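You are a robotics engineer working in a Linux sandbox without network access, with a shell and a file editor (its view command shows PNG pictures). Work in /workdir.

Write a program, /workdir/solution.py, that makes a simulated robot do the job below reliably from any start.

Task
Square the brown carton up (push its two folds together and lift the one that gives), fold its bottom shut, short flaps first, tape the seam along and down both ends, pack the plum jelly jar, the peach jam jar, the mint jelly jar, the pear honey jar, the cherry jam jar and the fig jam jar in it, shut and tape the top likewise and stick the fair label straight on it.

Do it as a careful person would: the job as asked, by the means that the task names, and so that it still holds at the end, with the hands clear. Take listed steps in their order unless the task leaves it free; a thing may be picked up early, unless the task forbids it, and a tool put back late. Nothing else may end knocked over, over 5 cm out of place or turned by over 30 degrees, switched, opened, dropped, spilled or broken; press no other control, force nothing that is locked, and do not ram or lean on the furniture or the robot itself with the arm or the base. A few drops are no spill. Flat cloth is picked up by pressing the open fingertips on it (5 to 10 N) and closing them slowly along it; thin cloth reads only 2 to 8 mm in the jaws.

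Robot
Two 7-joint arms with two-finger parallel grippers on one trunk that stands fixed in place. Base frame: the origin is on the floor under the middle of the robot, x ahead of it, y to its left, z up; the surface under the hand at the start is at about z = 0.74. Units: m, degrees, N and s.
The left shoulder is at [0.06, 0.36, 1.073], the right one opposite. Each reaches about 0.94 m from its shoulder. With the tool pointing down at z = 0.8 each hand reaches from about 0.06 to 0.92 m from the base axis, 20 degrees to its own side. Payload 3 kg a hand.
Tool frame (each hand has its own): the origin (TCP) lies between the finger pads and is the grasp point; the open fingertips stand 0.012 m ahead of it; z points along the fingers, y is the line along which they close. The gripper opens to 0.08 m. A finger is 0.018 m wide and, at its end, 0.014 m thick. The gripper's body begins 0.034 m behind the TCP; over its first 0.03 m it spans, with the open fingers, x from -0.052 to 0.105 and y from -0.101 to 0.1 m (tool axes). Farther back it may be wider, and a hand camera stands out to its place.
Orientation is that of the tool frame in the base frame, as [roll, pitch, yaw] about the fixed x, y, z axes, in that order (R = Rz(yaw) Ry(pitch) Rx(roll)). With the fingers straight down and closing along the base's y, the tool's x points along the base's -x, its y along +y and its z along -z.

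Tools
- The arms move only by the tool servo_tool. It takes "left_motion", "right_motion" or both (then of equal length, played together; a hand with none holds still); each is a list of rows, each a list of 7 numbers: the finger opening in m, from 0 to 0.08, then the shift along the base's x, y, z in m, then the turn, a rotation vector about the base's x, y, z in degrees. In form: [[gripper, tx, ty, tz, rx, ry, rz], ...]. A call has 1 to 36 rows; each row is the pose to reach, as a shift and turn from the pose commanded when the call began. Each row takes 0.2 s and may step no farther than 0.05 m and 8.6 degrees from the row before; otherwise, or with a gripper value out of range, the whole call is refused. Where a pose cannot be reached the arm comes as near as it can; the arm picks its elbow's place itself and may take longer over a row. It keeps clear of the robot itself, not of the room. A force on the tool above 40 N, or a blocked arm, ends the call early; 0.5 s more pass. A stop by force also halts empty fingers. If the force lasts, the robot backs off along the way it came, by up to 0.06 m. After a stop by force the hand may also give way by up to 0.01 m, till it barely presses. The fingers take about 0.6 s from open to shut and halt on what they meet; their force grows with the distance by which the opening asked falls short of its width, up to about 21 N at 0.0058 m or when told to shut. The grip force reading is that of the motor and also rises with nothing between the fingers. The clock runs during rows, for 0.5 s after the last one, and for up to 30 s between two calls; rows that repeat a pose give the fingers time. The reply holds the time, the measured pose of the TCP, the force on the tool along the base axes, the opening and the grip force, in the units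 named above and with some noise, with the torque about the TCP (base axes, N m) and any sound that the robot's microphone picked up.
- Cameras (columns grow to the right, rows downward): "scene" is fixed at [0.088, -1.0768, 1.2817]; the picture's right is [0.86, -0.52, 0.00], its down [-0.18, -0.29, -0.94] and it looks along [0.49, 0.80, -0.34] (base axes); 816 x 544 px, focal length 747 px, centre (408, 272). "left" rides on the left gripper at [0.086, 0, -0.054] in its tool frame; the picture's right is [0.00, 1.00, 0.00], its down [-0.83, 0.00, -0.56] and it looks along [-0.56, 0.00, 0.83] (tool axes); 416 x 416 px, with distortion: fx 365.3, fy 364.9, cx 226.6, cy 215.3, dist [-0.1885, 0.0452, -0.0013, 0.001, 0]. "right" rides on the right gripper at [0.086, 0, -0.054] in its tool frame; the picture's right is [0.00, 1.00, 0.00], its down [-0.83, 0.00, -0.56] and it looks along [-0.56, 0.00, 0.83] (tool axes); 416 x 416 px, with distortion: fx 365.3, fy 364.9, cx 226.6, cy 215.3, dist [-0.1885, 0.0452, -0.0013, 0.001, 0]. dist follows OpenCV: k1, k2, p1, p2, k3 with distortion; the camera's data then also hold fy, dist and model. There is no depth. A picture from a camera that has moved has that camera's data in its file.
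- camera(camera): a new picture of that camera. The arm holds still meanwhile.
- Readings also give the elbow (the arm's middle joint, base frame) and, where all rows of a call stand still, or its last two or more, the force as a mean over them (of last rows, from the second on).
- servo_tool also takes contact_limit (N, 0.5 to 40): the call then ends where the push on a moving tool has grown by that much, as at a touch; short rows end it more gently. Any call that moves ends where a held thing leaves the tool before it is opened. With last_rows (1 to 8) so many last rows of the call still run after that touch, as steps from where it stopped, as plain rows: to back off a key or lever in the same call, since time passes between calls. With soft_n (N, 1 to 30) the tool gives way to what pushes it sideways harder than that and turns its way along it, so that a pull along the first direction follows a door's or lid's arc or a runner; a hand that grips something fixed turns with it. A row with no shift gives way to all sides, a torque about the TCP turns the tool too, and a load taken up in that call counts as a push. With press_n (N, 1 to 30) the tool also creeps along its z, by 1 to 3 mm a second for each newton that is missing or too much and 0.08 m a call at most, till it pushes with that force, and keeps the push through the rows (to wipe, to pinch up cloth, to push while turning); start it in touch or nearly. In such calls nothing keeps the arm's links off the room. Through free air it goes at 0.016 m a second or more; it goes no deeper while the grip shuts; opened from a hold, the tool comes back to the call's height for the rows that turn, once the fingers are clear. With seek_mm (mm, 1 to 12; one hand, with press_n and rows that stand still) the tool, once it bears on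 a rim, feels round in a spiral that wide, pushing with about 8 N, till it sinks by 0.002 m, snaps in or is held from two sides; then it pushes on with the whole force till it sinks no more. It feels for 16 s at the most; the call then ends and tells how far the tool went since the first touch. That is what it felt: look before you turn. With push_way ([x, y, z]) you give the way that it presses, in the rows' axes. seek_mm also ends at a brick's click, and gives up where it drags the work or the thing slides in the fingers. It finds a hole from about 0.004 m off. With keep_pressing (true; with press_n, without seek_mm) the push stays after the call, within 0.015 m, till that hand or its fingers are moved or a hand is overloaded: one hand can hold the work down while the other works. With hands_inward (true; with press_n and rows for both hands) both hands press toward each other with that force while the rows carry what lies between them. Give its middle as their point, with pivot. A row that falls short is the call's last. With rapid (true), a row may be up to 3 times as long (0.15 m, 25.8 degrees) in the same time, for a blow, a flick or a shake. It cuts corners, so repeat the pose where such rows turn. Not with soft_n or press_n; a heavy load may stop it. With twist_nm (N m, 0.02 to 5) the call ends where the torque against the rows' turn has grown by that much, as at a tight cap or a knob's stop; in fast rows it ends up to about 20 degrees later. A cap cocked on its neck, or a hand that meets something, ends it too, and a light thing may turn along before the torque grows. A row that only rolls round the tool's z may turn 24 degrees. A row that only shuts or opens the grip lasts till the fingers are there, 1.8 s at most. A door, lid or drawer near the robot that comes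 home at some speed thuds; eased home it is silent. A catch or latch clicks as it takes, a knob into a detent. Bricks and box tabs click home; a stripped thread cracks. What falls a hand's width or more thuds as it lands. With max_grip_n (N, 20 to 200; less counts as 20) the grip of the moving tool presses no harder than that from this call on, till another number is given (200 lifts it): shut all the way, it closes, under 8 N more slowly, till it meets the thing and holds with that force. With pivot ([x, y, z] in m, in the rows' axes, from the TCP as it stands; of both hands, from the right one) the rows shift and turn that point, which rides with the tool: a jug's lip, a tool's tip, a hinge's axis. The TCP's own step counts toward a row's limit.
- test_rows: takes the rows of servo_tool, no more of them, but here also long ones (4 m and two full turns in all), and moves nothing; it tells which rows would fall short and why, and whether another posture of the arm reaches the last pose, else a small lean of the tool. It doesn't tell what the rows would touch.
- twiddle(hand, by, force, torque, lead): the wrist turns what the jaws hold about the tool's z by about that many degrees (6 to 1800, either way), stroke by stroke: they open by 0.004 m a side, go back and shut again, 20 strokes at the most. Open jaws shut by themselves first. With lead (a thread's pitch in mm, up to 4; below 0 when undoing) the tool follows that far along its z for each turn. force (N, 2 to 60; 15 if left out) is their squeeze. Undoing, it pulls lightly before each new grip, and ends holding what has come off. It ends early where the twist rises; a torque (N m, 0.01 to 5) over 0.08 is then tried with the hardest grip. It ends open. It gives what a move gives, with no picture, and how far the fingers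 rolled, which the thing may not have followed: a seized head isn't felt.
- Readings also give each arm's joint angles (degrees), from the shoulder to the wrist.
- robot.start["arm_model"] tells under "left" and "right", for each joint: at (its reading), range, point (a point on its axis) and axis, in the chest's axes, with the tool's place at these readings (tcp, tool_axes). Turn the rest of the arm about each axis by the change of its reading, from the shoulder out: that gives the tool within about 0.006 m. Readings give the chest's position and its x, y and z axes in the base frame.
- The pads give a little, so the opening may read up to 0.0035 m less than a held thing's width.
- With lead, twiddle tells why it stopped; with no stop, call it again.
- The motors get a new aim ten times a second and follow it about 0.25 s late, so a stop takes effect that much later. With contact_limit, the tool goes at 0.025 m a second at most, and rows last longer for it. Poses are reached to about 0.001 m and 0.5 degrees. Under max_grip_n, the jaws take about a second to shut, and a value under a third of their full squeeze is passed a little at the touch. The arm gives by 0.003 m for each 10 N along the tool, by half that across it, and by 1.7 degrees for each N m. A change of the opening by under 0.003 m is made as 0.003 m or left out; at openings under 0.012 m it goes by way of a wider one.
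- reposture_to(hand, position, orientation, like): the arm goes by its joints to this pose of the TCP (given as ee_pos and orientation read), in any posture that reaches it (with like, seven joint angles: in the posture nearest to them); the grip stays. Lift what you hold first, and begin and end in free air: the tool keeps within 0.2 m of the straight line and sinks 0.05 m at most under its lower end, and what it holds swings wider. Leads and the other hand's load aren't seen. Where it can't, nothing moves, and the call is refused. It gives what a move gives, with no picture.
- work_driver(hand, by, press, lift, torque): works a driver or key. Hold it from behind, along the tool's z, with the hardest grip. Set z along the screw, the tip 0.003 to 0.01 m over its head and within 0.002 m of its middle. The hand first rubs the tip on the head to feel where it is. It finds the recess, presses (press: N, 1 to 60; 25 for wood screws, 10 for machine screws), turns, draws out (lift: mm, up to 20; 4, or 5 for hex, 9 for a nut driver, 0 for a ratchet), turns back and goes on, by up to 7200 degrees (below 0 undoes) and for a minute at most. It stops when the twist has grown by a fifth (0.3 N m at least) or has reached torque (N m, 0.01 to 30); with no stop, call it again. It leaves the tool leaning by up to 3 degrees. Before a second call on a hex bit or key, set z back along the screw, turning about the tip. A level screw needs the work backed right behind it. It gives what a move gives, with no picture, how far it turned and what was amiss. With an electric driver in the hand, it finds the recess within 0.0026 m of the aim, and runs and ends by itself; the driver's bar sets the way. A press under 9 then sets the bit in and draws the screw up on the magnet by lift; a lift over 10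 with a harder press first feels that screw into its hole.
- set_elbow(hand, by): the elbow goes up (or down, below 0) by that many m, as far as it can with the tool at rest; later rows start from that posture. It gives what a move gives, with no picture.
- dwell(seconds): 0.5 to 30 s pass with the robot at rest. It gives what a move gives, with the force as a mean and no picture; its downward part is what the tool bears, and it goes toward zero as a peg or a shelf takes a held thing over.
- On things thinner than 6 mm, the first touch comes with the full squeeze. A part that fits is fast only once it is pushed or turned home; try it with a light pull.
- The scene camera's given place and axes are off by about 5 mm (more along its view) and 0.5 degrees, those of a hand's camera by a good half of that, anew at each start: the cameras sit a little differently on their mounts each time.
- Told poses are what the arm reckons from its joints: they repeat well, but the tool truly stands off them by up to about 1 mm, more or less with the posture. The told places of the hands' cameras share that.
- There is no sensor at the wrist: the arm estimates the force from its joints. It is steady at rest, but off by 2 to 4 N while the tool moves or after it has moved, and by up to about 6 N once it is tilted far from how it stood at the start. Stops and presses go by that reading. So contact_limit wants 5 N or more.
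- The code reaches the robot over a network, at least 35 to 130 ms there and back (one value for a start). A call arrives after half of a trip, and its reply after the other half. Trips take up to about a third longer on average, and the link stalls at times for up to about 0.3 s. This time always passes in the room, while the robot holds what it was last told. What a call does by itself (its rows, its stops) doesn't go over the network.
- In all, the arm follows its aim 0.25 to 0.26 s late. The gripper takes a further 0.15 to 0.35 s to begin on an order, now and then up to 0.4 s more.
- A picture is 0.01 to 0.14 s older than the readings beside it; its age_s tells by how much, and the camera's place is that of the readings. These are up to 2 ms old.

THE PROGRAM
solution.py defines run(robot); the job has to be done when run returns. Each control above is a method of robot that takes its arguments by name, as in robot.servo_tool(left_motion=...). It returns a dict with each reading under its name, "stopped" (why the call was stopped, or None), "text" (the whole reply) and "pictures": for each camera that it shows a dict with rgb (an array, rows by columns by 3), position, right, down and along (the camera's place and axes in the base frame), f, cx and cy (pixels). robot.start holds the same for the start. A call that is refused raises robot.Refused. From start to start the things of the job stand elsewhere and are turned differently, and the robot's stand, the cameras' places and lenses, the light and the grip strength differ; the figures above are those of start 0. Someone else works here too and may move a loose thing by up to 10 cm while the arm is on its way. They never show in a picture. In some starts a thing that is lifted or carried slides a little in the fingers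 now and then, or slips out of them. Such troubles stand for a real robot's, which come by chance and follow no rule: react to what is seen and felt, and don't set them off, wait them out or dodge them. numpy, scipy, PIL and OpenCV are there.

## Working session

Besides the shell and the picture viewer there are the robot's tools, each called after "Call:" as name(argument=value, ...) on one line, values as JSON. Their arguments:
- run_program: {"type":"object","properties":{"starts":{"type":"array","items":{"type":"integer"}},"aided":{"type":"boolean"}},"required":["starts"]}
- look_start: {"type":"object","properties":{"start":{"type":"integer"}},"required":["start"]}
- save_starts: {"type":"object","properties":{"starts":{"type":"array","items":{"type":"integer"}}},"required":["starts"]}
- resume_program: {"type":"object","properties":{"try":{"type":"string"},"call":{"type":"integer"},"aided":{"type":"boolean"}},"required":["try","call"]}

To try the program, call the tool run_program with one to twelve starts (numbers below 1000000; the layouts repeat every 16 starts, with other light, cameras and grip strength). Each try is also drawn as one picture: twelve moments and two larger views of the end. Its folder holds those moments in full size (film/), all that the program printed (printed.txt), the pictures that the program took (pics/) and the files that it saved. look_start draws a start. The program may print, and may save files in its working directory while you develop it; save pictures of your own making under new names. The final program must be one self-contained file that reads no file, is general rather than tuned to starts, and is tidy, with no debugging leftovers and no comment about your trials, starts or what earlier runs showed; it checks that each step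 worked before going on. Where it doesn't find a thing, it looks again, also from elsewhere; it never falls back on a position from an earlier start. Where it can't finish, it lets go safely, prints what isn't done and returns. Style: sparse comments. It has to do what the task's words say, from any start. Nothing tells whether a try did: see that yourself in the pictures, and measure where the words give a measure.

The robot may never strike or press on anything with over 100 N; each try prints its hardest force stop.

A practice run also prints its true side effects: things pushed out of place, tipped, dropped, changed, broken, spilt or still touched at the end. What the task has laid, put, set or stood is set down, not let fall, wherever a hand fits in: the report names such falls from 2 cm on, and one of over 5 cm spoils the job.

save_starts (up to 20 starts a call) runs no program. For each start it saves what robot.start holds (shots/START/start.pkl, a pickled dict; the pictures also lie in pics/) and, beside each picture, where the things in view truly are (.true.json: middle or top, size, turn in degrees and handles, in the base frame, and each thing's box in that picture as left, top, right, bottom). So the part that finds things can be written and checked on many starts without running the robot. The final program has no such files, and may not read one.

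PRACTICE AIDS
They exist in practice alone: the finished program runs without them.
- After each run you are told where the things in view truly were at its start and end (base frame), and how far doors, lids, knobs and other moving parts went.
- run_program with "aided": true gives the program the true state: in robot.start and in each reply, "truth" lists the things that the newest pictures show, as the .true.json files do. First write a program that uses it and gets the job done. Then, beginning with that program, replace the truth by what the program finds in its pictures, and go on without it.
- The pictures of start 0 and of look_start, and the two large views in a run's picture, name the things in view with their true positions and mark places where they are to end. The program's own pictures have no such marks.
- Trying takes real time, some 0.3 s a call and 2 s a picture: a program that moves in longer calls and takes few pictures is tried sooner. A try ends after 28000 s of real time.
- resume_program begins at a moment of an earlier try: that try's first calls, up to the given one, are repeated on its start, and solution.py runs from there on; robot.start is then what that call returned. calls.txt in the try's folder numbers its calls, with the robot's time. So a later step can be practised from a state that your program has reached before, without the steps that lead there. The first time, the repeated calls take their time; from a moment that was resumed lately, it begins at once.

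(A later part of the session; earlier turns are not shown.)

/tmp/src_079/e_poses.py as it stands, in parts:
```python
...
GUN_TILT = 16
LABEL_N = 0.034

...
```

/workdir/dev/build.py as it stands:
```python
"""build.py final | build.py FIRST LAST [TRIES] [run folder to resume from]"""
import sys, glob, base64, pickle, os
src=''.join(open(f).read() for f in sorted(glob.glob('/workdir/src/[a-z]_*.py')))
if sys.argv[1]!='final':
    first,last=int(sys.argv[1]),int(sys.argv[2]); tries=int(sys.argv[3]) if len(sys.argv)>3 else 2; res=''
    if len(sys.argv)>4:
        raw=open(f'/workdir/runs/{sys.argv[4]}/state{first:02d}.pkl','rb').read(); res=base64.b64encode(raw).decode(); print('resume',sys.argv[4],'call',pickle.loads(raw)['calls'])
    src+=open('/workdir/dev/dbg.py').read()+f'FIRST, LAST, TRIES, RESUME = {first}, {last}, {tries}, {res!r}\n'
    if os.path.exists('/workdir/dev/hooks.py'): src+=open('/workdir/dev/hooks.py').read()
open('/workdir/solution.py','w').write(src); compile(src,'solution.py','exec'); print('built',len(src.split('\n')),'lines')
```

```bash
cd /workdir && sed -n '/STEP 12/,$p' runs/088_start152/log.txt | sed -E 's/ [a-z]{2,3}:-?[0-9]+//g; s/ C\[.*//' | cut -c1-170; cat dev/kin.py
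```

```text
=== STEP 12 sticking the label on, after call 442, real 2933 s
#443 819s overlook:910<see_box:929 | l [0.574,0.051,1.151] F[0,1,0] o0.0799 g0 m72/4 | r [0.576,-0.251,1.151] F[2,0,-1] o0.0799 g0 m60/4 
  FIT@445 [ 0.6816 -0.0999] [-8.  92.7 90.  90.  90.  90. ] share [0.89] sd [0.2 0.2] [0.2 0.3 8.  8.  8.  8. ] err [-0.3  0.1] dyaw -0.0 
#446 821s stick_label:1456 | l [0.578,0.321,1.1] F[1,0,-1] o0.0799 g0 m53/4 | r [0.58,-0.451,1.1] F[-1,1,0] o0.0799 g0 m54/4 
#447 823s peel_label:1393<stick_label:1459 | l [0.699,0.268,0.978] F[0,1,0] o0.0799 g0 m68/2 | r [0.58,-0.45,1.101] F[1,2,0] o0.0799 g0 m54/4 
  FIT@448 [0.7611 0.2675] [20.2] share [0.97] sd [0.3 0.2] [0.4] err [-0.9 -1.5] dyaw 0.2 
#449 824s peel_label:1403<stick_label:1459 | l [0.657,0.23,1.063] F[1,2,-1] o0.0302 g0 m69/4 
#450 827s reposture:625<peel_label:1404 | l [0.715,0.251,0.993] F[0,3,0] o0.0302 g0 m55/4 q[-53,39,73,119,-108,52,14] 
#451 828s peel_label:1405<stick_label:1459 | l [0.677,0.237,0.892] F[-1,2,0] o0.0302 g0 m42/5 
#452 831s peel_label:1406<stick_label:1459 | l [0.722,0.253,0.834] F[-1,2,-1] o0.0302 g0 m35/5 
#453 832s shut:617<peel_label:1407 | l [0.722,0.254,0.835] F[0,3,1] o0.0002 g40 m35/5 
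#454 835s peel_label:1409<stick_label:1459 | l [0.736,0.258,0.882] F[-1,2,-2] o0.0002 g39 m46/2 
#455 837s peel_label:1410<stick_label:1459 | l [0.731,0.256,0.923] F[0,2,-1] o0.0002 g40 m51/2 
#456 838s peel_label:1411<stick_label:1459 | l [0.715,0.25,0.963] F[1,2,0] o0.0002 g40 m56/2 
#457 841s held_label:1418<stick_label:1461 | l [0.668,-0.064,0.927] F[0,2,0] o0.0002 g40 m42/2 
#458 844s held_label:1420<stick_label:1461 | r [0.717,-0.122,1.041] F[-1,-2,-1] o0.0799 g0 m57/4 
  FIT@459 [-0.0012  0.0013] [-0.1  7.5] share [0.84, 0.84, 0.84] sd [0.5 0.6] [0.6 0.6] held [-0.0012  0.0013 -0.0761  7.4944] 
#460 845s lay_label:1434<stick_label:1464 | l [0.666,-0.066,0.912] F[0,2,-1] o0.0002 g40 m41/2 
#461 848s lay_label:1435<stick_label:1464 | l [0.646,-0.062,0.862] F[1,0,-1] o0.0002 g39 m37/5 
#462 851s lay_label:1436<stick_label:1464 | r [0.728,-0.072,0.87] F[2,-1,-1] o0.0305 g0 m30/4 
#463 853s lay_label:1437<stick_label:1464 | r [0.728,-0.072,0.849] F[-1,-3,8] o0.0302 g0 m30/4 
#464 854s lay_label:1439<stick_label:1464 | l [0.645,-0.062,0.865] F[0,2,-2] o0.0086 g0 m38/5 
#465 857s lay_label:1440<stick_label:1464 | l [0.611,-0.058,0.877] F[1,1,-1] o0.0086 g0 m39/5 
#466 862s lay_label:1441<stick_label:1464 | l [0.587,-0.053,1.042] F[0,1,-2] o0.0086 g0 m56/4 | r [0.58,-0.45,1.101] F[1,1,-3] o0.0305 g0 m54/4 
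#467 866s reposture:625<lay_label:1442 | l [0.58,0.32,1.1] F[1,1,-1] o0.0086 g0 m53/4 q[-13,-6,17,121,2,65,3] 
#468 868s laid_label:1446<stick_label:1465 | r [0.615,-0.056,1.01] F[1,-1,0] o0.0799 g0 m69/4 
  FIT@469 [ 0.6872 -0.0665] [-7.8] share [1.0] sd [0.3 0.3] [0.5] err [0.2 0.5] dyaw 0.2 
#470 871s press_label:1474<stick_label:1467 | r [0.724,-0.072,0.867] F[-1,-2,-1] o0.0401 g0 m54/2 
#471 878s press_label:1475<stick_label:1467 | r [0.649,-0.062,0.847] F[-3,-4,7] o0.0403 g1 m63/2 
#472 879s press_label:1475<stick_label:1467 | r [0.65,-0.062,0.855] F[1,-2,-2] o0.0401 g0 m64/2 
#473 881s press_label:1474<stick_label:1467 | r [0.724,-0.072,0.867] F[0,-1,0] o0.0000 g31 m54/2 
#474 889s press_label:1475<stick_label:1467 | r [0.65,-0.062,0.847] F[-4,-4,10] o0.0000 g30 m63/2 
#475 890s press_label:1475<stick_label:1467 | r [0.65,-0.062,0.855] F[0,0,-2] o0.0000 g31 m64/2 
#476 893s press_label:1476<stick_label:1467 | r [0.579,-0.45,1.1] F[2,1,0] o0.0797 g0 m54/4 
#477 894s wait:621 | l [0.58,0.32,1.1] F[0,1,-1] o0.0086 g0 m53/4 | r [0.579,-0.45,1.1] F[2,-1,1] o0.0797 g0 m54/4 
=== STEP 13 end, after call 477, real 3262 s
import numpy as np, pickle, math
from scipy.spatial.transform import Rotation as Rot
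S=pickle.load(open('/workdir/shots/0/start.pkl','rb'))
CH=np.array(S['chest position'])
def rod(a,t):
    K=np.array([[0,-a[2],a[1]],[a[2],0,-a[0]],[-a[1],a[0],0]])
    return np.eye(3)+math.sin(t)*K+(1-math.cos(t))*K@K
class Arm:
    def __init__(s,h):
        m=S['arm_model'][h]; s.at=np.array(m['at']); s.rng=np.array(m['range']); s.pt=np.array(m['point'])+CH
        s.ax=np.array(m['axis']); s.ax/=np.linalg.norm(s.ax,axis=1)[:,None]; s.tcp=np.array(m['tcp'])+CH; s.R=Rot.from_matrix(np.array(m['tool_axes']).T).as_matrix()
    def fk(s,q,full=False):
        R=np.eye(3);t=np.zeros(3);P=[];A=[]
        for i in range(7):
            P.append(R@s.pt[i]+t);A.append(R@s.ax[i])
            Ri=rod(s.ax[i],math.radians(q[i]-s.at[i]))
            t=t+R@(s.pt[i]-Ri@s.pt[i]);R=R@Ri
        p=R@s.tcp+t;Rt=R@s.R
        return (p,Rt,np.array(P),np.array(A)) if full else (p,Rt)
    def ik(s,p,R,q0=None,it=100,margin=4,centre=0.0):
        q=np.array(s.at if q0 is None else q0,float)
        lo,hi=s.rng[:,0]+margin,s.rng[:,1]-margin
        lo[3]=28
        for _ in range(it):
            pp,RR,P,A=s.fk(q,True)
            e=np.r_[p-pp,0.2*Rot.from_matrix(R@RR.T).as_rotvec()]
            if np.linalg.norm(e)<1e-4: break
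            J=np.vstack([np.cross(A,pp-P).T,0.2*A.T])
            w=np.ones(7)
            for k in range(3):
                Jw=J*w
                dq=w*(Jw.T@np.linalg.solve(Jw@Jw.T+1e-4*np.eye(6),e))
                bad=((q<=lo+1e-6)&(dq<0))|((q>=hi-1e-6)&(dq>0))
                if not bad.any(): break
                w[bad]=0
            dq=np.degrees(dq); dq*=min(1,15/max(1e-9,np.abs(dq).max()))
            q=np.clip(q+dq,lo,hi)
        return q,np.linalg.norm(e)
    def best(s,p,R,n=25,seed=0):
        rs=np.random.RandomState(seed);out=[]
        for k in range(n):
            q0=s.at+rs.randn(7)*np.array([30,20,40,20,70,40,90])*(k>0)
            q,e=s.ik(p,R,np.clip(q0,s.rng[:,0]+5,s.rng[:,1]-5))
            if e<5e-4: out.append((min((q-s.rng[:,0]).min(),(s.rng[:,1]-q).min()),q))
        out.sort(key=lambda a:-a[0]); return out
ARM={h:Arm(h) for h in ('left','right')}
```

```bash
cd /workdir && sed -i 's/^LABEL_N = 0.034/LABEL_N = -0.034/' src/e_poses.py && grep -n "LABEL_N =" src/e_poses.py
python dev/build.py 0 12 12; df -h /workdir | tail -1
```

```text
10:LABEL_N = -0.034
built 1612 lines
/dev/vda        252G  4.3G   77G   6% /
```

Call:
run_program(starts=[176,177,178,179,180,181,182,183,184,185], aided=true)

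```text
start 176: the program ran to its end; ended at 872 s after 468 calls; force stops 0; side effects: none; picture: runs/089_start176/film.png
truly, at the start (base frame, m): brown carton middle [0.719, 0.002, 0.742], turned -93.0 degrees; plum jelly jar middle [0.672, 0.185, 0.772], turned -42.0 degrees; brown carton inside top [0.679, 0.004, 0.816], turned -93.0 degrees; peach jam jar middle [0.768, 0.168, 0.772], turned -33.0 degrees; mint jelly jar middle [0.875, 0.124, 0.772], turned -79.0 degrees; pear honey jar middle [0.666, -0.368, 0.772], turned -82.0 degrees; cherry jam jar middle [0.765, -0.307, 0.772], turned -82.0 degrees; fig jam jar middle [0.758, -0.384, 0.772], turned -98.0 degrees; fair label middle [0.89, 0.277, 0.815], turned -66.0 degrees; brown carton right bottom flap middle [0.632, -0.171, 0.744], turned to -0.0 degrees (shut 90.0, open 0.0); brown carton back bottom flap middle [0.63, -0.139, 0.751], turned to 0.0 degrees (shut 90.0, open 0.0); brown carton right wall middle [0.711, -0.175, 0.744], turned to 2.0 degrees (shut 90.0, open 0.0); brown carton back wall middle [0.712, -0.142, 0.751], turned to 178.0 degrees (shut 90.0, open 0.0); brown carton right top flap middle [0.789, -0.179, 0.744], turned to -0.0 degrees (shut 90.0, open 0.0); brown carton back top flap middle [0.795, -0.146, 0.751], turned to 0.0 degrees (shut 90.0, open 0.0); red tape gun middle [0.729, -0.516, 0.769], turned -7.0 degrees
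truly, at the end (base frame, m): brown carton middle [0.664, -0.172, 0.787], turned 172.0 degrees; fair label middle [0.667, -0.131, 0.835], turned -98.0 degrees; red tape gun middle [0.732, -0.514, 0.769], turned -7.0 degrees; brown carton front top flap middle [0.669, -0.135, 0.833], turned to 90.2 degrees (shut 90.0, open 0.0)
truly, parts that move: brown carton right bottom flap turns from 90 (shut) to 0 (open) degrees: -0 at the start, -0 to 153.8 on the way, 89.7 at the end; brown carton back bottom flap turns from 90 (shut) to 0 (open) degrees: 0 at the start, -5.9 to 90.4 on the way, 90 at the end; brown carton right wall turns from 90 (shut) to 0 (open) degrees: 2 at the start, 2 to 135 on the way, 87.3 at the end; brown carton back wall turns from 90 (shut) to 0 (open) degrees: 178 at the start, 45 to 178 on the way, 92.7 at the end; brown carton right top flap turns from 90 (shut) to 0 (open) degrees: -0 at the start, -111 to 97.1 on the way, 89.9 at the end; brown carton back top flap turns from 90 (shut) to 0 (open) degrees: 0 at the start, -115.7 to 90.3 on the way, 90.2 at the end; brown carton left bottom flap turns from 90 (shut) to 0 (open) degrees: 0 at the start, 0 to 157.7 on the way, 89.7 at the end; brown carton left wall turns from 90 (shut) to 0 (open) degrees: 2 at the start, 2 to 91.9 on the way, 87.3 at the end

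start 177: the program ran to its end; ended at 918 s after 491 calls; force stops 0; side effects: none; picture: runs/089_start177/film.png
truly, at the start (base frame, m): brown carton middle [0.713, -0.048, 0.742], turned -100.0 degrees; plum jelly jar middle [0.63, 0.162, 0.772], turned -56.0 degrees; brown carton inside top [0.674, -0.041, 0.816], turned -100.0 degrees; peach jam jar middle [0.731, 0.165, 0.772], turned -32.0 degrees; mint jelly jar middle [0.911, 0.106, 0.772], turned -48.0 degrees; pear honey jar middle [0.666, -0.329, 0.772], turned -147.0 degrees; cherry jam jar middle [0.75, -0.342, 0.772], turned -90.0 degrees; fig jam jar middle [0.853, -0.341, 0.772], turned -105.0 degrees; fair label middle [0.645, 0.315, 0.815], turned -107.0 degrees; label feeder middle [0.677, 0.305, 0.777], turned -107.0 degrees; brown carton right bottom flap middle [0.605, -0.209, 0.744], turned to -0.0 degrees (shut 90.0, open 0.0); brown carton back bottom flap middle [0.606, -0.176, 0.751], turned to 0.0 degrees (shut 90.0, open 0.0); brown carton right wall middle [0.682, -0.223, 0.744], turned to 2.0 degrees (shut 90.0, open 0.0); brown carton back wall middle [0.688, -0.19, 0.751], turned to 178.0 degrees (shut 90.0, open 0.0); brown carton left bottom flap middle [0.641, -0.002, 0.748], turned to 0.0 degrees (shut 90.0, open 0.0); brown carton back top flap middle [0.769, -0.205, 0.751], turned to 0.0 degrees (shut 90.0, open 0.0)
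truly, at the end (base frame, m): brown carton middle [0.673, -0.171, 0.787], turned 171.0 degrees; fair label middle [0.677, -0.13, 0.835], turned -99.0 degrees; label feeder middle [0.677, 0.305, 0.777], turned -107.0 degrees; brown carton front top flap middle [0.679, -0.134, 0.833], turned to 90.2 degrees (shut 90.0, open 0.0); red tape gun middle [0.832, -0.499, 0.769], turned -15.0 degrees
truly, parts that move: brown carton right bottom flap turns from 90 (shut) to 0 (open) degrees: -0 at the start, -0 to 157 on the way, 89.7 at the end; brown carton back bottom flap turns from 90 (shut) to 0 (open) degrees: 0 at the start, -5.5 to 90.5 on the way, 90 at the end; brown carton right wall turns from 90 (shut) to 0 (open) degrees: 2 at the start, 2 to 135 on the way, 87.4 at the end; brown carton back wall turns from 90 (shut) to 0 (open) degrees: 178 at the start, 45 to 178 on the way, 92.6 at the end; brown carton left bottom flap turns from 90 (shut) to 0 (open) degrees: 0 at the start, 0 to 153.5 on the way, 89.7 at the end; brown carton back top flap turns from 90 (shut) to 0 (open) degrees: 0 at the start, -116.2 to 90.3 on the way, 90.2 at the end; brown carton left wall turns from 90 (shut) to 0 (open) degrees: 2 at the start, 2 to 91.9 on the way, 87.4 at the end; brown carton front bottom flap turns from 90 (shut) to 0 (open) degrees: 0 at the start, -1.5 to 90.3 on the way, 90 at the end
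trouble 0: a jar isn't where it was

start 178: the program ran to its end; ended at 1065 s after 588 calls; force stops 1, the hardest at 40 N; side effects: none; picture: runs/089_start178/film.png
truly, at the start (base frame, m): brown carton middle [0.685, -0.031, 0.742], turned -81.0 degrees; plum jelly jar middle [0.648, 0.153, 0.772], turned -34.0 degrees; brown carton inside top [0.646, -0.037, 0.816], turned -81.0 degrees; peach jam jar middle [0.764, 0.15, 0.772], turned -50.0 degrees; mint jelly jar middle [0.853, 0.153, 0.772], turned -96.0 degrees; pear honey jar middle [0.644, -0.349, 0.772], turned -134.0 degrees; cherry jam jar middle [0.747, -0.308, 0.772], turned -104.0 degrees; fig jam jar middle [0.859, -0.342, 0.772], turned -105.0 degrees; fair label middle [0.7, 0.273, 0.815], turned -69.0 degrees; label feeder middle [0.731, 0.285, 0.777], turned -69.0 degrees; brown carton right bottom flap middle [0.635, -0.218, 0.744], turned to -0.0 degrees (shut 90.0, open 0.0); brown carton back bottom flap middle [0.626, -0.187, 0.751], turned to 0.0 degrees (shut 90.0, open 0.0); brown carton back wall middle [0.708, -0.174, 0.751], turned to 178.0 degrees (shut 90.0, open 0.0); red tape gun middle [0.815, -0.485, 0.769], turned 4.0 degrees; brown carton back top flap middle [0.79, -0.161, 0.751], turned to 0.0 degrees (shut 90.0, open 0.0); brown carton left wall middle [0.68, 0.001, 0.748], turned to 2.0 degrees (shut 90.0, open 0.0)
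truly, at the end (base frame, m): brown carton middle [0.666, -0.173, 0.787], turned 171.0 degrees; fair label middle [0.67, -0.132, 0.835], turned -100.0 degrees; label feeder middle [0.731, 0.285, 0.777], turned -69.0 degrees; brown carton front top flap middle [0.672, -0.136, 0.833], turned to 90.2 degrees (shut 90.0, open 0.0); red tape gun middle [0.817, -0.487, 0.769], turned 4.0 degrees
truly, parts that move: brown carton right bottom flap turns from 90 (shut) to 0 (open) degrees: -0 at the start, -0 to 155.5 on the way, 89.7 at the end; brown carton back bottom flap turns from 90 (shut) to 0 (open) degrees: 0 at the start, -6 to 90.4 on the way, 90 at the end; brown carton back wall turns from 90 (shut) to 0 (open) degrees: 178 at the start, 45 to 178 on the way, 92.7 at the end; brown carton back top flap turns from 90 (shut) to 0 (open) degrees: 0 at the start, -115.1 to 90.3 on the way, 90.2 at the end; brown carton left wall turns from 90 (shut) to 0 (open) degrees: 2 at the start, 2 to 91.9 on the way, 87.3 at the end; brown carton front bottom flap turns from 90 (shut) to 0 (open) degrees: 0 at the start, -2.1 to 90.4 on the way, 90 at the end; brown carton left bottom flap turns from 90 (shut) to 0 (open) degrees: 0 at the start, 0 to 154.3 on the way, 89.7 at the end; brown carton left top flap turns from 90 (shut) to 0 (open) degrees: 0 at the start, -104.4 to 96.9 on the way, 89.9 at the end
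trouble 0: a jar isn't where it was
trouble 9: stopped in row 4 (right hand): the held thing left the tool; the commanded pose is now the measured 
trouble 9: stopped in row 4 (right hand): the held thing left the tool; the commanded pose is now the measured 
trouble 12: stopped in row 25 (right hand): the force on the tool passed its limit at 40 N (the readings are fro

start 179: the program ran to its end; ended at 566 s after 418 calls; force stops 0; side effects: none; picture: runs/089_start179/film.png
truly, at the start (base frame, m): brown carton middle [0.739, -0.021, 0.742], turned -103.0 degrees; plum jelly jar middle [0.649, 0.18, 0.772], turned -40.0 degrees; brown carton inside top [0.701, -0.012, 0.816], turned -103.0 degrees; peach jam jar middle [0.764, 0.143, 0.772], turned -53.0 degrees; mint jelly jar middle [0.873, 0.166, 0.772], turned -63.0 degrees; pear honey jar middle [0.631, -0.362, 0.772], turned -118.0 degrees; cherry jam jar middle [0.754, -0.315, 0.772], turned -97.0 degrees; fig jam jar middle [0.876, -0.304, 0.772], turned -99.0 degrees; fair label middle [0.773, 0.3, 0.815], turned -62.0 degrees; label feeder middle [0.802, 0.315, 0.777], turned -62.0 degrees; brown carton left bottom flap middle [0.67, 0.028, 0.748], turned to 0.0 degrees (shut 90.0, open 0.0); brown carton right bottom flap middle [0.622, -0.176, 0.744], turned to -0.0 degrees (shut 90.0, open 0.0); brown carton back bottom flap middle [0.626, -0.143, 0.751], turned to 0.0 degrees (shut 90.0, open 0.0); brown carton left wall middle [0.747, 0.01, 0.748], turned to 2.0 degrees (shut 90.0, open 0.0); brown carton front bottom flap middle [0.659, -0.002, 0.742], turned to 0.0 degrees (shut 90.0, open 0.0); brown carton right wall middle [0.699, -0.194, 0.744], turned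 to 2.0 degrees (shut 90.0, open 0.0)
truly, at the end (base frame, m): brown carton middle [0.739, -0.021, 0.742], turned -103.0 degrees; plum jelly jar middle [0.569, 0.139, 0.766], turned -95.0 degrees; brown carton inside top [0.701, -0.012, 0.816], turned -103.0 degrees; peach jam jar middle [0.764, 0.143, 0.772], turned -53.0 degrees; mint jelly jar middle [0.873, 0.166, 0.772], turned -63.0 degrees; pear honey jar middle [0.631, -0.362, 0.772], turned -118.0 degrees; cherry jam jar middle [0.754, -0.315, 0.772], turned -97.0 degrees; fig jam jar middle [0.876, -0.304, 0.772], turned -99.0 degrees; fair label middle [0.773, 0.3, 0.815], turned -62.0 degrees; label feeder middle [0.802, 0.315, 0.777], turned -62.0 degrees; red tape gun middle [0.82, -0.504, 0.769], turned -9.0 degrees
truly, parts that move: brown carton left bottom flap turns from 90 (shut) to 0 (open) degrees: 0 at the start, 0 to 0 on the way, 0 at the end; brown carton right bottom flap turns from 90 (shut) to 0 (open) degrees: -0 at the start, -0 to -0 on the way, -0 at the end; brown carton back bottom flap turns from 90 (shut) to 0 (open) degrees: 0 at the start, 0 to 0 on the way, 0 at the end; brown carton left wall turns from 90 (shut) to 0 (open) degrees: 2 at the start, 2 to 2 on the way, 2 at the end; brown carton front bottom flap turns from 90 (shut) to 0 (open) degrees: 0 at the start, 0 to 0 on the way, 0 at the end; brown carton right wall turns from 90 (shut) to 0 (open) degrees: 2 at the start, 2 to 2 on the way, 2 at the end; brown carton back wall turns from 90 (shut) to 0 (open) degrees: 178 at the start, 178 to 178 on the way, 178 at the end; brown carton back top flap turns from 90 (shut) to 0 (open) degrees: 0 at the start, 0 to 0 on the way, 0 at the end
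trouble 0: stopped in row 3 (left hand): the held thing left the tool; the commanded pose is now the measured o
trouble 0: not all jars are in sight
trouble 0: not all jars are in sight
trouble 0: not all jars are in sight
trouble 0: not all jars are in sight
trouble 0: not all jars are in sight
trouble 0: not all jars are in sight
trouble 0: not all jars are in sight
trouble 0: not all jars are in sight
trouble 0: not all jars are in sight
trouble 0: not all jars are in sight
trouble 0: not all jars are in sight

start 180: the program ran to its end; ended at 873 s after 480 calls; force stops 0; side effects: none; picture: runs/089_start180/film.png
truly, at the start (base frame, m): brown carton middle [0.756, -0.047, 0.742], turned -83.0 degrees; plum jelly jar middle [0.643, 0.131, 0.772], turned -72.0 degrees; brown carton inside top [0.717, -0.052, 0.816], turned -83.0 degrees; peach jam jar middle [0.735, 0.136, 0.772], turned -49.0 degrees; mint jelly jar middle [0.846, 0.132, 0.772], turned -64.0 degrees; pear honey jar middle [0.632, -0.333, 0.772], turned -85.0 degrees; cherry jam jar middle [0.734, -0.338, 0.772], turned -129.0 degrees; fig jam jar middle [0.84, -0.372, 0.772], turned -98.0 degrees; fair label middle [0.774, 0.278, 0.815], turned -71.0 degrees; brown carton right bottom flap middle [0.7, -0.233, 0.744], turned to -0.0 degrees (shut 90.0, open 0.0); brown carton back bottom flap middle [0.692, -0.201, 0.751], turned to 0.0 degrees (shut 90.0, open 0.0); brown carton back wall middle [0.774, -0.191, 0.751], turned to 178.0 degrees (shut 90.0, open 0.0); red tape gun middle [0.758, -0.495, 0.769], turned 0.0 degrees; brown carton front bottom flap middle [0.674, -0.058, 0.742], turned to 0.0 degrees (shut 90.0, open 0.0); brown carton left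 bottom flap middle [0.674, -0.025, 0.748], turned to 0.0 degrees (shut 90.0, open 0.0); brown carton back top flap middle [0.856, -0.181, 0.751], turned to 0.0 degrees (shut 90.0, open 0.0)
truly, at the end (base frame, m): brown carton middle [0.672, -0.172, 0.787], turned 171.0 degrees; fair label middle [0.676, -0.131, 0.835], turned -99.0 degrees; red tape gun middle [0.757, -0.494, 0.769], turned 1.0 degrees; label feeder middle [0.805, 0.289, 0.777], turned -71.0 degrees; brown carton front top flap middle [0.677, -0.135, 0.833], turned to 90.2 degrees (shut 90.0, open 0.0)
truly, parts that move: brown carton right bottom flap turns from 90 (shut) to 0 (open) degrees: -0 at the start, -0.2 to 154.6 on the way, 89.7 at the end; brown carton back bottom flap turns from 90 (shut) to 0 (open) degrees: 0 at the start, -5.9 to 90.4 on the way, 90 at the end; brown carton back wall turns from 90 (shut) to 0 (open) degrees: 178 at the start, 45 to 178 on the way, 92.6 at the end; brown carton front bottom flap turns from 90 (shut) to 0 (open) degrees: 0 at the start, -1.5 to 90.3 on the way, 90 at the end; brown carton left bottom flap turns from 90 (shut) to 0 (open) degrees: 0 at the start, 0 to 153.1 on the way, 89.7 at the end; brown carton back top flap turns from 90 (shut) to 0 (open) degrees: 0 at the start, -114.5 to 90.3 on the way, 90.2 at the end; brown carton left wall turns from 90 (shut) to 0 (open) degrees: 2 at the start, 2 to 91.9 on the way, 87.4 at the end; brown carton left top flap turns from 90 (shut) to 0 (open) degrees: 0 at the start, -106.4 to 97 on the way, 89.9 at the end
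trouble 0: a jar isn't where it was

start 181: the program ran to its end; ended at 942 s after 501 calls; force stops 0; side effects: none; picture: runs/089_start181/film.png
truly, at the start (base frame, m): brown carton middle [0.68, -0.084, 0.742], turned -64.0 degrees; plum jelly jar middle [0.613, 0.165, 0.772], turned -62.0 degrees; brown carton inside top [0.645, -0.101, 0.816], turned -64.0 degrees; peach jam jar middle [0.698, 0.151, 0.772], turned -18.0 degrees; mint jelly jar middle [0.903, 0.121, 0.772], turned -97.0 degrees; pear honey jar middle [0.609, -0.306, 0.772], turned -130.0 degrees; cherry jam jar middle [0.739, -0.365, 0.772], turned -91.0 degrees; fig jam jar middle [0.857, -0.365, 0.772], turned -139.0 degrees; fair label middle [0.878, 0.289, 0.815], turned -111.0 degrees; brown carton back bottom flap middle [0.669, -0.25, 0.751], turned to 0.0 degrees (shut 90.0, open 0.0); brown carton front bottom flap middle [0.606, -0.119, 0.742], turned to 0.0 degrees (shut 90.0, open 0.0); brown carton left bottom flap middle [0.595, -0.088, 0.748], turned to 0.0 degrees (shut 90.0, open 0.0); brown carton right bottom flap middle [0.686, -0.278, 0.744], turned to -0.0 degrees (shut 90.0, open 0.0); label feeder middle [0.909, 0.277, 0.777], turned -111.0 degrees; brown carton left top flap middle [0.737, -0.02, 0.748], turned to 0.0 degrees (shut 90.0, open 0.0); brown carton back wall middle [0.743, -0.214, 0.751], turned to 178.0 degrees (shut 90.0, open 0.0)
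truly, at the end (base frame, m): brown carton middle [0.679, -0.177, 0.787], turned 171.0 degrees; fair label middle [0.683, -0.137, 0.835], turned -99.0 degrees; brown carton front top flap middle [0.684, -0.141, 0.833], turned to 90.2 degrees (shut 90.0, open 0.0); red tape gun middle [0.837, -0.493, 0.769], turned -3.0 degrees
truly, parts that move: brown carton back bottom flap turns from 90 (shut) to 0 (open) degrees: 0 at the start, -5.6 to 90.4 on the way, 90 at the end; brown carton front bottom flap turns from 90 (shut) to 0 (open) degrees: 0 at the start, -1.4 to 90.4 on the way, 90 at the end; brown carton left bottom flap turns from 90 (shut) to 0 (open) degrees: 0 at the start, 0 to 155.5 on the way, 89.7 at the end; brown carton right bottom flap turns from 90 (shut) to 0 (open) degrees: -0 at the start, -0 to 153.1 on the way, 89.7 at the end; brown carton left top flap turns from 90 (shut) to 0 (open) degrees: 0 at the start, -107.8 to 96.2 on the way, 89.9 at the end; brown carton back wall turns from 90 (shut) to 0 (open) degrees: 178 at the start, 45 to 178 on the way, 92.6 at the end; brown carton left wall turns from 90 (shut) to 0 (open) degrees: 2 at the start, 2 to 91.9 on the way, 87.4 at the end; brown carton front top flap turns from 90 (shut) to 0 (open) degrees: 0 at the start, -115.6 to 90.3 on the way, 90.2 at the end
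trouble 9: the fingers missed a jar

start 182: the program ran to its end; ended at 889 s after 491 calls; force stops 0; side effects: none; picture: runs/089_start182/film.png
truly, at the start (base frame, m): brown carton middle [0.735, -0.015, 0.742], turned -110.0 degrees; plum jelly jar middle [0.659, 0.165, 0.772], turned -35.0 degrees; brown carton inside top [0.698, -0.001, 0.816], turned -110.0 degrees; peach jam jar middle [0.758, 0.156, 0.772], turned -46.0 degrees; mint jelly jar middle [0.859, 0.127, 0.772], turned -89.0 degrees; pear honey jar middle [0.667, -0.365, 0.772], turned -140.0 degrees; cherry jam jar middle [0.748, -0.321, 0.772], turned -87.0 degrees; fig jam jar middle [0.861, -0.343, 0.772], turned -101.0 degrees; fair label middle [0.795, 0.289, 0.815], turned -72.0 degrees; brown carton right bottom flap middle [0.6, -0.154, 0.744], turned to -0.0 degrees (shut 90.0, open 0.0); brown carton right wall middle [0.674, -0.181, 0.744], turned to 2.0 degrees (shut 90.0, open 0.0); brown carton back bottom flap middle [0.608, -0.122, 0.751], turned to 0.0 degrees (shut 90.0, open 0.0); brown carton back wall middle [0.685, -0.151, 0.751], turned to 178.0 degrees (shut 90.0, open 0.0); brown carton right top flap middle [0.748, -0.209, 0.744], turned to -0.0 degrees (shut 90.0, open 0.0); brown carton left bottom flap middle [0.673, 0.043, 0.748], turned to 0.0 degrees (shut 90.0, open 0.0); label feeder middle [0.827, 0.3, 0.777], turned -72.0 degrees
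truly, at the end (base frame, m): brown carton middle [0.666, -0.173, 0.787], turned 172.0 degrees; fair label middle [0.67, -0.134, 0.835], turned -97.0 degrees; label feeder middle [0.827, 0.3, 0.777], turned -72.0 degrees; brown carton front top flap middle [0.671, -0.137, 0.833], turned to 90.2 degrees (shut 90.0, open 0.0); red tape gun middle [0.823, -0.513, 0.769], turned -3.0 degrees
truly, parts that move: brown carton right bottom flap turns from 90 (shut) to 0 (open) degrees: -0 at the start, -0 to 152.4 on the way, 89.7 at the end; brown carton right wall turns from 90 (shut) to 0 (open) degrees: 2 at the start, 2 to 135 on the way, 87.3 at the end; brown carton back bottom flap turns from 90 (shut) to 0 (open) degrees: 0 at the start, -5 to 90.4 on the way, 90 at the end; brown carton back wall turns from 90 (shut) to 0 (open) degrees: 178 at the start, 45 to 178 on the way, 92.6 at the end; brown carton right top flap turns from 90 (shut) to 0 (open) degrees: -0 at the start, -113.4 to 96.2 on the way, 89.9 at the end; brown carton left bottom flap turns from 90 (shut) to 0 (open) degrees: 0 at the start, 0 to 155.4 on the way, 89.7 at the end; brown carton back top flap turns from 90 (shut) to 0 (open) degrees: 0 at the start, -115.1 to 90.3 on the way, 90.2 at the end; brown carton front bottom flap turns from 90 (shut) to 0 (open) degrees: 0 at the start, -1.4 to 90.4 on the way, 90 at the end
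trouble 0: the fingers missed a jar

start 183: the program ran to its end; ended at 862 s after 466 calls; force stops 0; side effects: none; picture: runs/089_start183/film.png
truly, at the start (base frame, m): brown carton middle [0.726, -0.035, 0.742], turned -90.0 degrees; plum jelly jar middle [0.649, 0.132, 0.772], turned -65.0 degrees; brown carton inside top [0.686, -0.035, 0.816], turned -90.0 degrees; peach jam jar middle [0.741, 0.133, 0.772], turned -45.0 degrees; mint jelly jar middle [0.841, 0.149, 0.772], turned -67.0 degrees; pear honey jar middle [0.606, -0.353, 0.772], turned -117.0 degrees; cherry jam jar middle [0.748, -0.326, 0.772], turned -94.0 degrees; fig jam jar middle [0.886, -0.322, 0.772], turned -131.0 degrees; fair label middle [0.809, 0.292, 0.815], turned -66.0 degrees; brown carton back bottom flap middle [0.643, -0.18, 0.751], turned to 0.0 degrees (shut 90.0, open 0.0); brown carton right bottom flap middle [0.647, -0.213, 0.744], turned to -0.0 degrees (shut 90.0, open 0.0); brown carton back wall middle [0.726, -0.18, 0.751], turned to 178.0 degrees (shut 90.0, open 0.0); brown carton right wall middle [0.725, -0.213, 0.744], turned to 2.0 degrees (shut 90.0, open 0.0); label feeder middle [0.839, 0.305, 0.777], turned -66.0 degrees; brown carton front bottom flap middle [0.643, -0.035, 0.742], turned to 0.0 degrees (shut 90.0, open 0.0); brown carton left bottom flap middle [0.647, -0.002, 0.748], turned to 0.0 degrees (shut 90.0, open 0.0)
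truly, at the end (base frame, m): brown carton middle [0.664, -0.171, 0.787], turned 172.0 degrees; fair label middle [0.668, -0.13, 0.835], turned -98.0 degrees; label feeder middle [0.839, 0.305, 0.777], turned -66.0 degrees; brown carton front top flap middle [0.67, -0.134, 0.833], turned to 90.2 degrees (shut 90.0, open 0.0); red tape gun middle [0.841, -0.506, 0.769], turned 16.0 degrees
truly, parts that move: brown carton back bottom flap turns from 90 (shut) to 0 (open) degrees: 0 at the start, -5.8 to 90.5 on the way, 90 at the end; brown carton right bottom flap turns from 90 (shut) to 0 (open) degrees: -0 at the start, -0 to 154.6 on the way, 89.7 at the end; brown carton back wall turns from 90 (shut) to 0 (open) degrees: 178 at the start, 45 to 178 on the way, 92.1 at the end; brown carton right wall turns from 90 (shut) to 0 (open) degrees: 2 at the start, 2 to 135 on the way, 87.9 at the end; brown carton front bottom flap turns from 90 (shut) to 0 (open) degrees: 0 at the start, -1.4 to 90.4 on the way, 90 at the end; brown carton left bottom flap turns from 90 (shut) to 0 (open) degrees: 0 at the start, 0 to 153.5 on the way, 89.7 at the end; brown carton back top flap turns from 90 (shut) to 0 (open) degrees: 0 at the start, -114.6 to 90.3 on the way, 90.2 at the end; brown carton left wall turns from 90 (shut) to 0 (open) degrees: 2 at the start, 2 to 91.9 on the way, 87.9 at the end

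start 184: the program ran to its end; ended at 691 s after 518 calls; force stops 0; side effects: none; picture: runs/089_start184/film.png
truly, at the start (base frame, m): brown carton middle [0.712, -0.067, 0.742], turned -79.0 degrees; plum jelly jar middle [0.632, 0.163, 0.772], turned -55.0 degrees; brown carton inside top [0.673, -0.075, 0.816], turned -79.0 degrees; peach jam jar middle [0.744, 0.148, 0.772], turned -56.0 degrees; mint jelly jar middle [0.852, 0.136, 0.772], turned -85.0 degrees; pear honey jar middle [0.655, -0.356, 0.772], turned -138.0 degrees; cherry jam jar middle [0.755, -0.353, 0.772], turned -88.0 degrees; fig jam jar middle [0.898, -0.348, 0.772], turned -107.0 degrees; fair label middle [0.762, 0.269, 0.815], turned -70.0 degrees; label feeder middle [0.793, 0.28, 0.777], turned -70.0 degrees; brown carton back bottom flap middle [0.658, -0.225, 0.751], turned to 0.0 degrees (shut 90.0, open 0.0); brown carton right bottom flap middle [0.668, -0.256, 0.744], turned to -0.0 degrees (shut 90.0, open 0.0); brown carton front bottom flap middle [0.631, -0.083, 0.742], turned to 0.0 degrees (shut 90.0, open 0.0); brown carton left bottom flap middle [0.628, -0.05, 0.748], turned to 0.0 degrees (shut 90.0, open 0.0); brown carton back wall middle [0.739, -0.209, 0.751], turned to 178.0 degrees (shut 90.0, open 0.0); brown carton right wall middle [0.745, -0.242, 0.744], turned to 2.0 degrees (shut 90.0, open 0.0)
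truly, at the end (base frame, m): brown carton middle [0.712, -0.067, 0.742], turned -79.0 degrees; plum jelly jar middle [0.763, 0.521, 0.772], turned -36.0 degrees; brown carton inside top [0.673, -0.075, 0.816], turned -79.0 degrees; peach jam jar middle [0.683, 0.52, 0.772], turned -24.0 degrees; mint jelly jar middle [0.603, 0.52, 0.772], turned -70.0 degrees; pear honey jar middle [0.744, -0.72, 0.772], turned -138.0 degrees; cherry jam jar middle [0.669, -0.72, 0.772], turned -88.0 degrees; fig jam jar middle [0.906, -0.474, 0.766], turned -163.0 degrees; fair label middle [0.762, 0.269, 0.815], turned -70.0 degrees; red tape gun middle [0.743, -0.525, 0.769], turned -18.0 degrees; label feeder middle [0.793, 0.28, 0.777], turned -70.0 degrees; brown carton right bottom flap middle [0.668, -0.256, 0.744], turned to -0.0 degrees (shut 90.0, open 0.0); brown carton back bottom flap middle [0.658, -0.225, 0.751], turned to 0.0 degrees (shut 90.0, open 0.0); brown carton right wall middle [0.745, -0.242, 0.744], turned to 2.0 degrees (shut 90.0, open 0.0)
truly, parts that move: brown carton back bottom flap turns from 90 (shut) to 0 (open) degrees: 0 at the start, 0 to 0 on the way, 0 at the end; brown carton right bottom flap turns from 90 (shut) to 0 (open) degrees: -0 at the start, -0 to -0 on the way, -0 at the end; brown carton front bottom flap turns from 90 (shut) to 0 (open) degrees: 0 at the start, 0 to 0 on the way, 0 at the end; brown carton left bottom flap turns from 90 (shut) to 0 (open) degrees: 0 at the start, 0 to 0 on the way, 0 at the end; brown carton back wall turns from 90 (shut) to 0 (open) degrees: 178 at the start, 178 to 178 on the way, 178 at the end; brown carton right wall turns from 90 (shut) to 0 (open) degrees: 2 at the start, 2 to 2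 on the way, 2 at the end; brown carton left wall turns from 90 (shut) to 0 (open) degrees: 2 at the start, 2 to 2 on the way, 2 at the end; brown carton left top flap turns from 90 (shut) to 0 (open) degrees: 0 at the start, 0 to 0 on the way, 0 at the end
trouble 0: stopped in row 4 (right hand): the held thing left the tool; the commanded pose is now the measured 
trouble 0: something is in the way
trouble 0: something is in the way
trouble 0: something is in the way
trouble 0: something is in the way
trouble 0: something is in the way
trouble 0: something is in the way
trouble 0: something is in the way
trouble 0: something is in the way
trouble 0: something is in the way
trouble 0: something is in the way
trouble 0: something is in the way

start 185: the program ran to its end; ended at 908 s after 487 calls; force stops 1, the hardest at 40 N; side effects: none; picture: runs/089_start185/film.png
truly, at the start (base frame, m): brown carton middle [0.75, -0.028, 0.742], turned -90.0 degrees; plum jelly jar middle [0.68, 0.143, 0.772], turned -65.0 degrees; brown carton inside top [0.71, -0.028, 0.816], turned -90.0 degrees; peach jam jar middle [0.766, 0.143, 0.772], turned -52.0 degrees; mint jelly jar middle [0.852, 0.143, 0.772], turned -74.0 degrees; pear honey jar middle [0.68, -0.343, 0.772], turned -120.0 degrees; cherry jam jar middle [0.766, -0.343, 0.772], turned -102.0 degrees; fig jam jar middle [0.852, -0.343, 0.772], turned -115.0 degrees; fair label middle [0.778, 0.27, 0.815], turned -90.0 degrees; brown carton back bottom flap middle [0.667, -0.173, 0.751], turned to 0.0 degrees (shut 90.0, open 0.0); brown carton left bottom flap middle [0.671, 0.005, 0.748], turned to 0.0 degrees (shut 90.0, open 0.0); brown carton right bottom flap middle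 [0.671, -0.205, 0.744], turned to -0.0 degrees (shut 90.0, open 0.0); brown carton front bottom flap middle [0.667, -0.028, 0.742], turned to 0.0 degrees (shut 90.0, open 0.0); label feeder middle [0.811, 0.27, 0.777], turned -90.0 degrees; brown carton left wall middle [0.75, 0.005, 0.748], turned to 2.0 degrees (shut 90.0, open 0.0); brown carton back wall middle [0.75, -0.173, 0.751], turned to 178.0 degrees (shut 90.0, open 0.0)
truly, at the end (base frame, m): brown carton middle [0.662, -0.169, 0.787], turned 172.0 degrees; fair label middle [0.664, -0.128, 0.835], turned -98.0 degrees; red tape gun middle [0.77, -0.474, 0.769], turned -1.0 degrees; label feeder middle [0.811, 0.27, 0.777], turned -90.0 degrees; brown carton front top flap middle [0.668, -0.132, 0.833], turned to 90.2 degrees (shut 90.0, open 0.0)
truly, parts that move: brown carton back bottom flap turns from 90 (shut) to 0 (open) degrees: 0 at the start, -6.1 to 90.4 on the way, 90 at the end; brown carton left bottom flap turns from 90 (shut) to 0 (open) degrees: 0 at the start, 0 to 155.2 on the way, 89.7 at the end; brown carton right bottom flap turns from 90 (shut) to 0 (open) degrees: -0 at the start, -0 to 152.9 on the way, 89.7 at the end; brown carton front bottom flap turns from 90 (shut) to 0 (open) degrees: 0 at the start, -1.5 to 90.3 on the way, 90 at the end; brown carton left wall turns from 90 (shut) to 0 (open) degrees: 2 at the start, 2 to 91.9 on the way, 87.6 at the end; brown carton back wall turns from 90 (shut) to 0 (open) degrees: 178 at the start, 45 to 178 on the way, 92.4 at the end; brown carton left top flap turns from 90 (shut) to 0 (open) degrees: 0 at the start, -104.3 to 98 on the way, 89.9 at the end; brown carton front top flap turns from 90 (shut) to 0 (open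) degrees: 0 at the start, -114.6 to 90.3 on the way, 90.2 at the end
trouble 12: stopped in row 25 (right hand): the force on the tool passed its limit at 40 N (the readings are fro
```

```bash
cd /workdir; S='s/ [a-z]{2,3}:-?[0-9]+//g; s/ C\[.*//'; grep -B7 -A3 "TROUBLE in sticking" runs/089_start185/log.txt | sed -E "$S" | cut -c1-190; for s in 176 177 178 180 181 182 183; do grep "press_label" runs/089_start$s/log.txt | sed -E "$S" | awk '{printf "%s %s; ", $7,$10}'; echo; done; echo; sed -n 1,45p runs/089_start179/log.txt | sed -E "$S" | cut -c1-150 | tail -36
```

```text
  FIT@460 [ 0.6637 -0.1272] [-8.5] share [1.0] sd [0.3 0.2] [0.4] err [-0.3  0.8] dyaw -0.5 
#461 848s press_label:1477<stick_label:1470 | r [0.701,-0.132,0.866] F[0,1,0] o0.0399 g0 m62/2 
#462 855s press_label:1478<stick_label:1470 | r [0.627,-0.121,0.848] F[-3,-2,14] o0.0401 g0 m61/4 
#463 856s press_label:1478<stick_label:1470 | r [0.627,-0.121,0.855] F[-1,1,3] o0.0399 g0 m61/4 
#464 858s press_label:1477<stick_label:1470 | r [0.701,-0.132,0.867] F[-1,1,1] o0.0000 g29 m62/2 
#465 863s press_label:1478<stick_label:1470 | r [0.652,-0.124,0.848] F[-4,0,4] o0.0101 g0 m66/4 
    TEXT stopped in row 25 (right hand): the force on the tool passed its limit at 40 N (the readings are from after the stop); the commanded pose is now the measured one
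!!! TROUBLE in sticking the label on: stopped in row 25 (right hand): the force on the tool passed its limit at 40 N (the readings are from after the stop); the commanded pose is now the mea
#466 864s wait:623<let_go:845 | l [0.58,0.32,1.1] F[1,0,0] o0.0086 g0 m53/4 | r [0.652,-0.124,0.848] F[-3,0,0] o0.0000 g0 m66/4 
#467 866s attempt:835<let_go:855 | r [0.652,-0.124,0.897] F[0,1,-1] o0.0149 g0 m66/4 
#468 867s attempt:835<let_go:856 | r [0.651,-0.124,1.08] F[-2,2,1] o0.0149 g0 m72/4 
F[1,1,-1] m61/2; F[-2,-2,8] m61/4; F[1,1,-1] m61/4; F[0,0,0] m61/2; F[-2,-1,8] m61/4; F[1,1,1] m61/4; F[1,0,0] m54/4; 
F[0,0,0] m60/2; F[-4,-3,13] m63/4; F[0,-1,-1] m63/4; F[0,1,0] m60/2; F[-3,-2,11] m63/4; F[0,0,-1] m63/4; F[1,1,0] m54/4; 
F[0,-1,2] m54/2; F[-5,-3,13] m61/2; F[0,-1,1] m62/2; F[0,-2,0] m54/2; F[-1,1,2] m58/2; F[0,1,1] m60/2; F[-4,-2,10] m62/4; F[-1,0,2] m62/4; F[-1,-1,1] m59/2; F[-4,-4,10] m62/4; F[1,-1,1] m62/4; F[0,0,2] m54/4; 
F[0,0,2] m60/2; F[-6,-2,13] m63/4; F[-3,-2,0] m63/4; F[-2,0,0] m60/2; F[-6,-2,13] m63/4; F[-2,-1,1] m63/4; F[0,0,2] m54/4; 
F[-1,-2,-1] m57/2; F[-3,-2,10] m65/2; F[0,0,-1] m64/4; F[0,-1,-2] m57/2; F[-3,-3,10] m65/4; F[-1,-3,-1] m65/4; F[-2,-3,2] m54/4; 
F[-1,1,1] m61/2; F[-4,-1,8] m62/4; F[-1,1,0] m62/4; F[-1,1,1] m61/2; F[-3,0,8] m62/4; F[-1,1,1] m62/4; F[-1,0,2] m54/4; 
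F[0,-2,-1] m61/2; F[-3,-1,9] m62/4; F[1,-1,-2] m61/4; F[1,0,0] m61/2; F[-2,-3,9] m61/4; F[0,0,-1] m61/4; F[1,-2,-1] m54/4; 

#12 11s take_jar:958<park:1030 | l [0.652,0.181,0.798] F[-1,-2,1] o0.0742 g0 m63/4 
#13 12s shut:619<take_jar:959 | l [0.652,0.181,0.798] F[-1,-2,1] o0.0518 g38 m63/4 
#14 14s park:1032<park_jars:1017 | l [0.651,0.181,0.898] F[-1,-2,-1] o0.0252 g0 m61/4 
    MOVED plum jelly jar [0.649 0.181 0.773] -> [0.573 0.175 0.766] -96.0 90
    TEXT heard: thud
    TEXT stopped in row 3 (left hand): the held thing left the tool; the commanded pose is now the measured one
!!! TROUBLE in making room round the carton: stopped in row 3 (left hand): the held thing left the tool; the commanded pose is now the measured one
#15 15s wait:623<let_go:845 | l [0.651,0.181,0.898] F[-1,-2,-1] o0.0000 g30 m61/4 | r [0.6,-0.35,1.16] F[1,-1,3] o0.0799 g0 m64/4 
    MOVED plum jelly jar [0.573 0.175 0.766] -> [0.57  0.141 0.766] -95.0 90
#16 16s attempt:835<let_go:855 | r [0.6,-0.35,1.21] F[0,-2,2] o0.0799 g0 m71/4 
#17 17s attempt:835<let_go:856 | r [0.6,-0.35,1.21] F[0,-2,3] o0.0799 g0 m71/4 
#18 18s wait:623<let_go:845 | l [0.651,0.181,0.898] F[-1,-3,-1] o0.0000 g29 m61/4 | r [0.6,-0.35,1.21] F[0,-2,3] o0.0799 g0 m71/4 
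#19 20s attempt:835<let_go:855 | l [0.651,0.181,0.948] F[-2,-2,0] o0.0151 g0 m62/4 
#20 21s attempt:835<let_go:856 | l [0.651,0.181,1.08] F[-2,-2,-1] o0.0151 g0 m71/4 
#21 23s reposture:627<attempt:835 | l [0.581,0.32,1.1] F[-1,-2,0] o0.0151 g0 m53/4 q[-13,-6,17,121,2,65,3] 
#22 25s reposture:627<attempt:835 | r [0.58,-0.45,1.1] F[0,0,3] o0.0799 g0 m54/4 q[-4,-5,-6,120,0,65,-10] 
#23 27s scan:877<search:881 | l [0.599,0.25,1.161] F[-2,-1,0] o0.0799 g0 m66/4 
  FIT@24 [0.7737 0.3018] [27.8] share [0.76, 0.65] sd [0.7 0.6] [1.] err [0.7 1.8] dyaw -0.2 
#25 29s scan:877<search:881 | r [0.6,-0.35,1.16] F[1,-1,2] o0.0799 g0 m64/4 
  FIT@26 [ 0.7466 -0.5077] [-9.5  0.1  1. ] share [0.78] sd [1.  0.4] [0.3 0.  0. ] err [-3.8 -0.1] dyaw -0.5 
#27 30s scan:877<survey_jars:890 | l [0.599,0.251,1.16] F[-3,-1,0] o0.0799 g0 m66/4 
#29 31s scan:877<survey_jars:890 | r [0.6,-0.35,1.16] F[1,0,2] o0.0799 g0 m64/4 
#31 34s scan:877<survey_jars:890 | l [0.599,0.449,1.161] F[-1,-2,0] o0.0799 g0 m65/4 
#33 35s scan:877<survey_jars:890 | r [0.6,-0.55,1.16] F[1,0,2] o0.0799 g0 m71/4 
#35 39s scan:877<survey_jars:890 | l [0.6,0.072,1.16] F[0,-1,1] o0.0799 g0 m68/4 
#37 42s scan:877<survey_jars:890 | r [0.601,-0.17,1.161] F[0,-2,2] o0.0799 g0 m71/4 
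#39 44s scan:877<survey_jars:890 | l [0.699,0.299,1.101] F[-1,-1,0] o0.0799 g0 m68/4 
#41 46s scan:877<survey_jars:890 | r [0.701,-0.4,1.101] F[-1,-1,2] o0.0799 g0 m68/4 
#43 49s scan:877<survey_jars:890 | l [0.62,0.55,1.1] F[-1,-2,1] o0.0799 g0 m67/4 
#45 52s scan:877<survey_jars:890 | r [0.622,-0.648,1.1] F[0,-2,1] o0.0799 g0 m71/4  
#47 55s scan:877<survey_jars:890 | l [0.52,0.351,1.101] F[-2,-2,0] o0.0799 g0 m42/4  
#49 57s scan:877<survey_jars:890 | r [0.52,-0.451,1.1] F[1,0,2] o0.0799 g0 m43/4 
!!! TROUBLE in making room round the carton: not all jars are in sight
#51 66s wait:623<let_go:845 | l [0.52,0.351,1.1] F[0,-1,0] o0.0799 g0 m42/4 | r [0.521,-0.451,1.1] F[1,0,1] o0.0799 g0 m43/4 
#52 68s attempt:835<let_go:855 | r [0.521,-0.45,1.15] F[0,-1,1] o0.0799 g0 m49/4 
#53 69s attempt:835<let_go:856 | r [0.521,-0.45,1.15] F[0,0,1] o0.0799 g0 m49/4 
```

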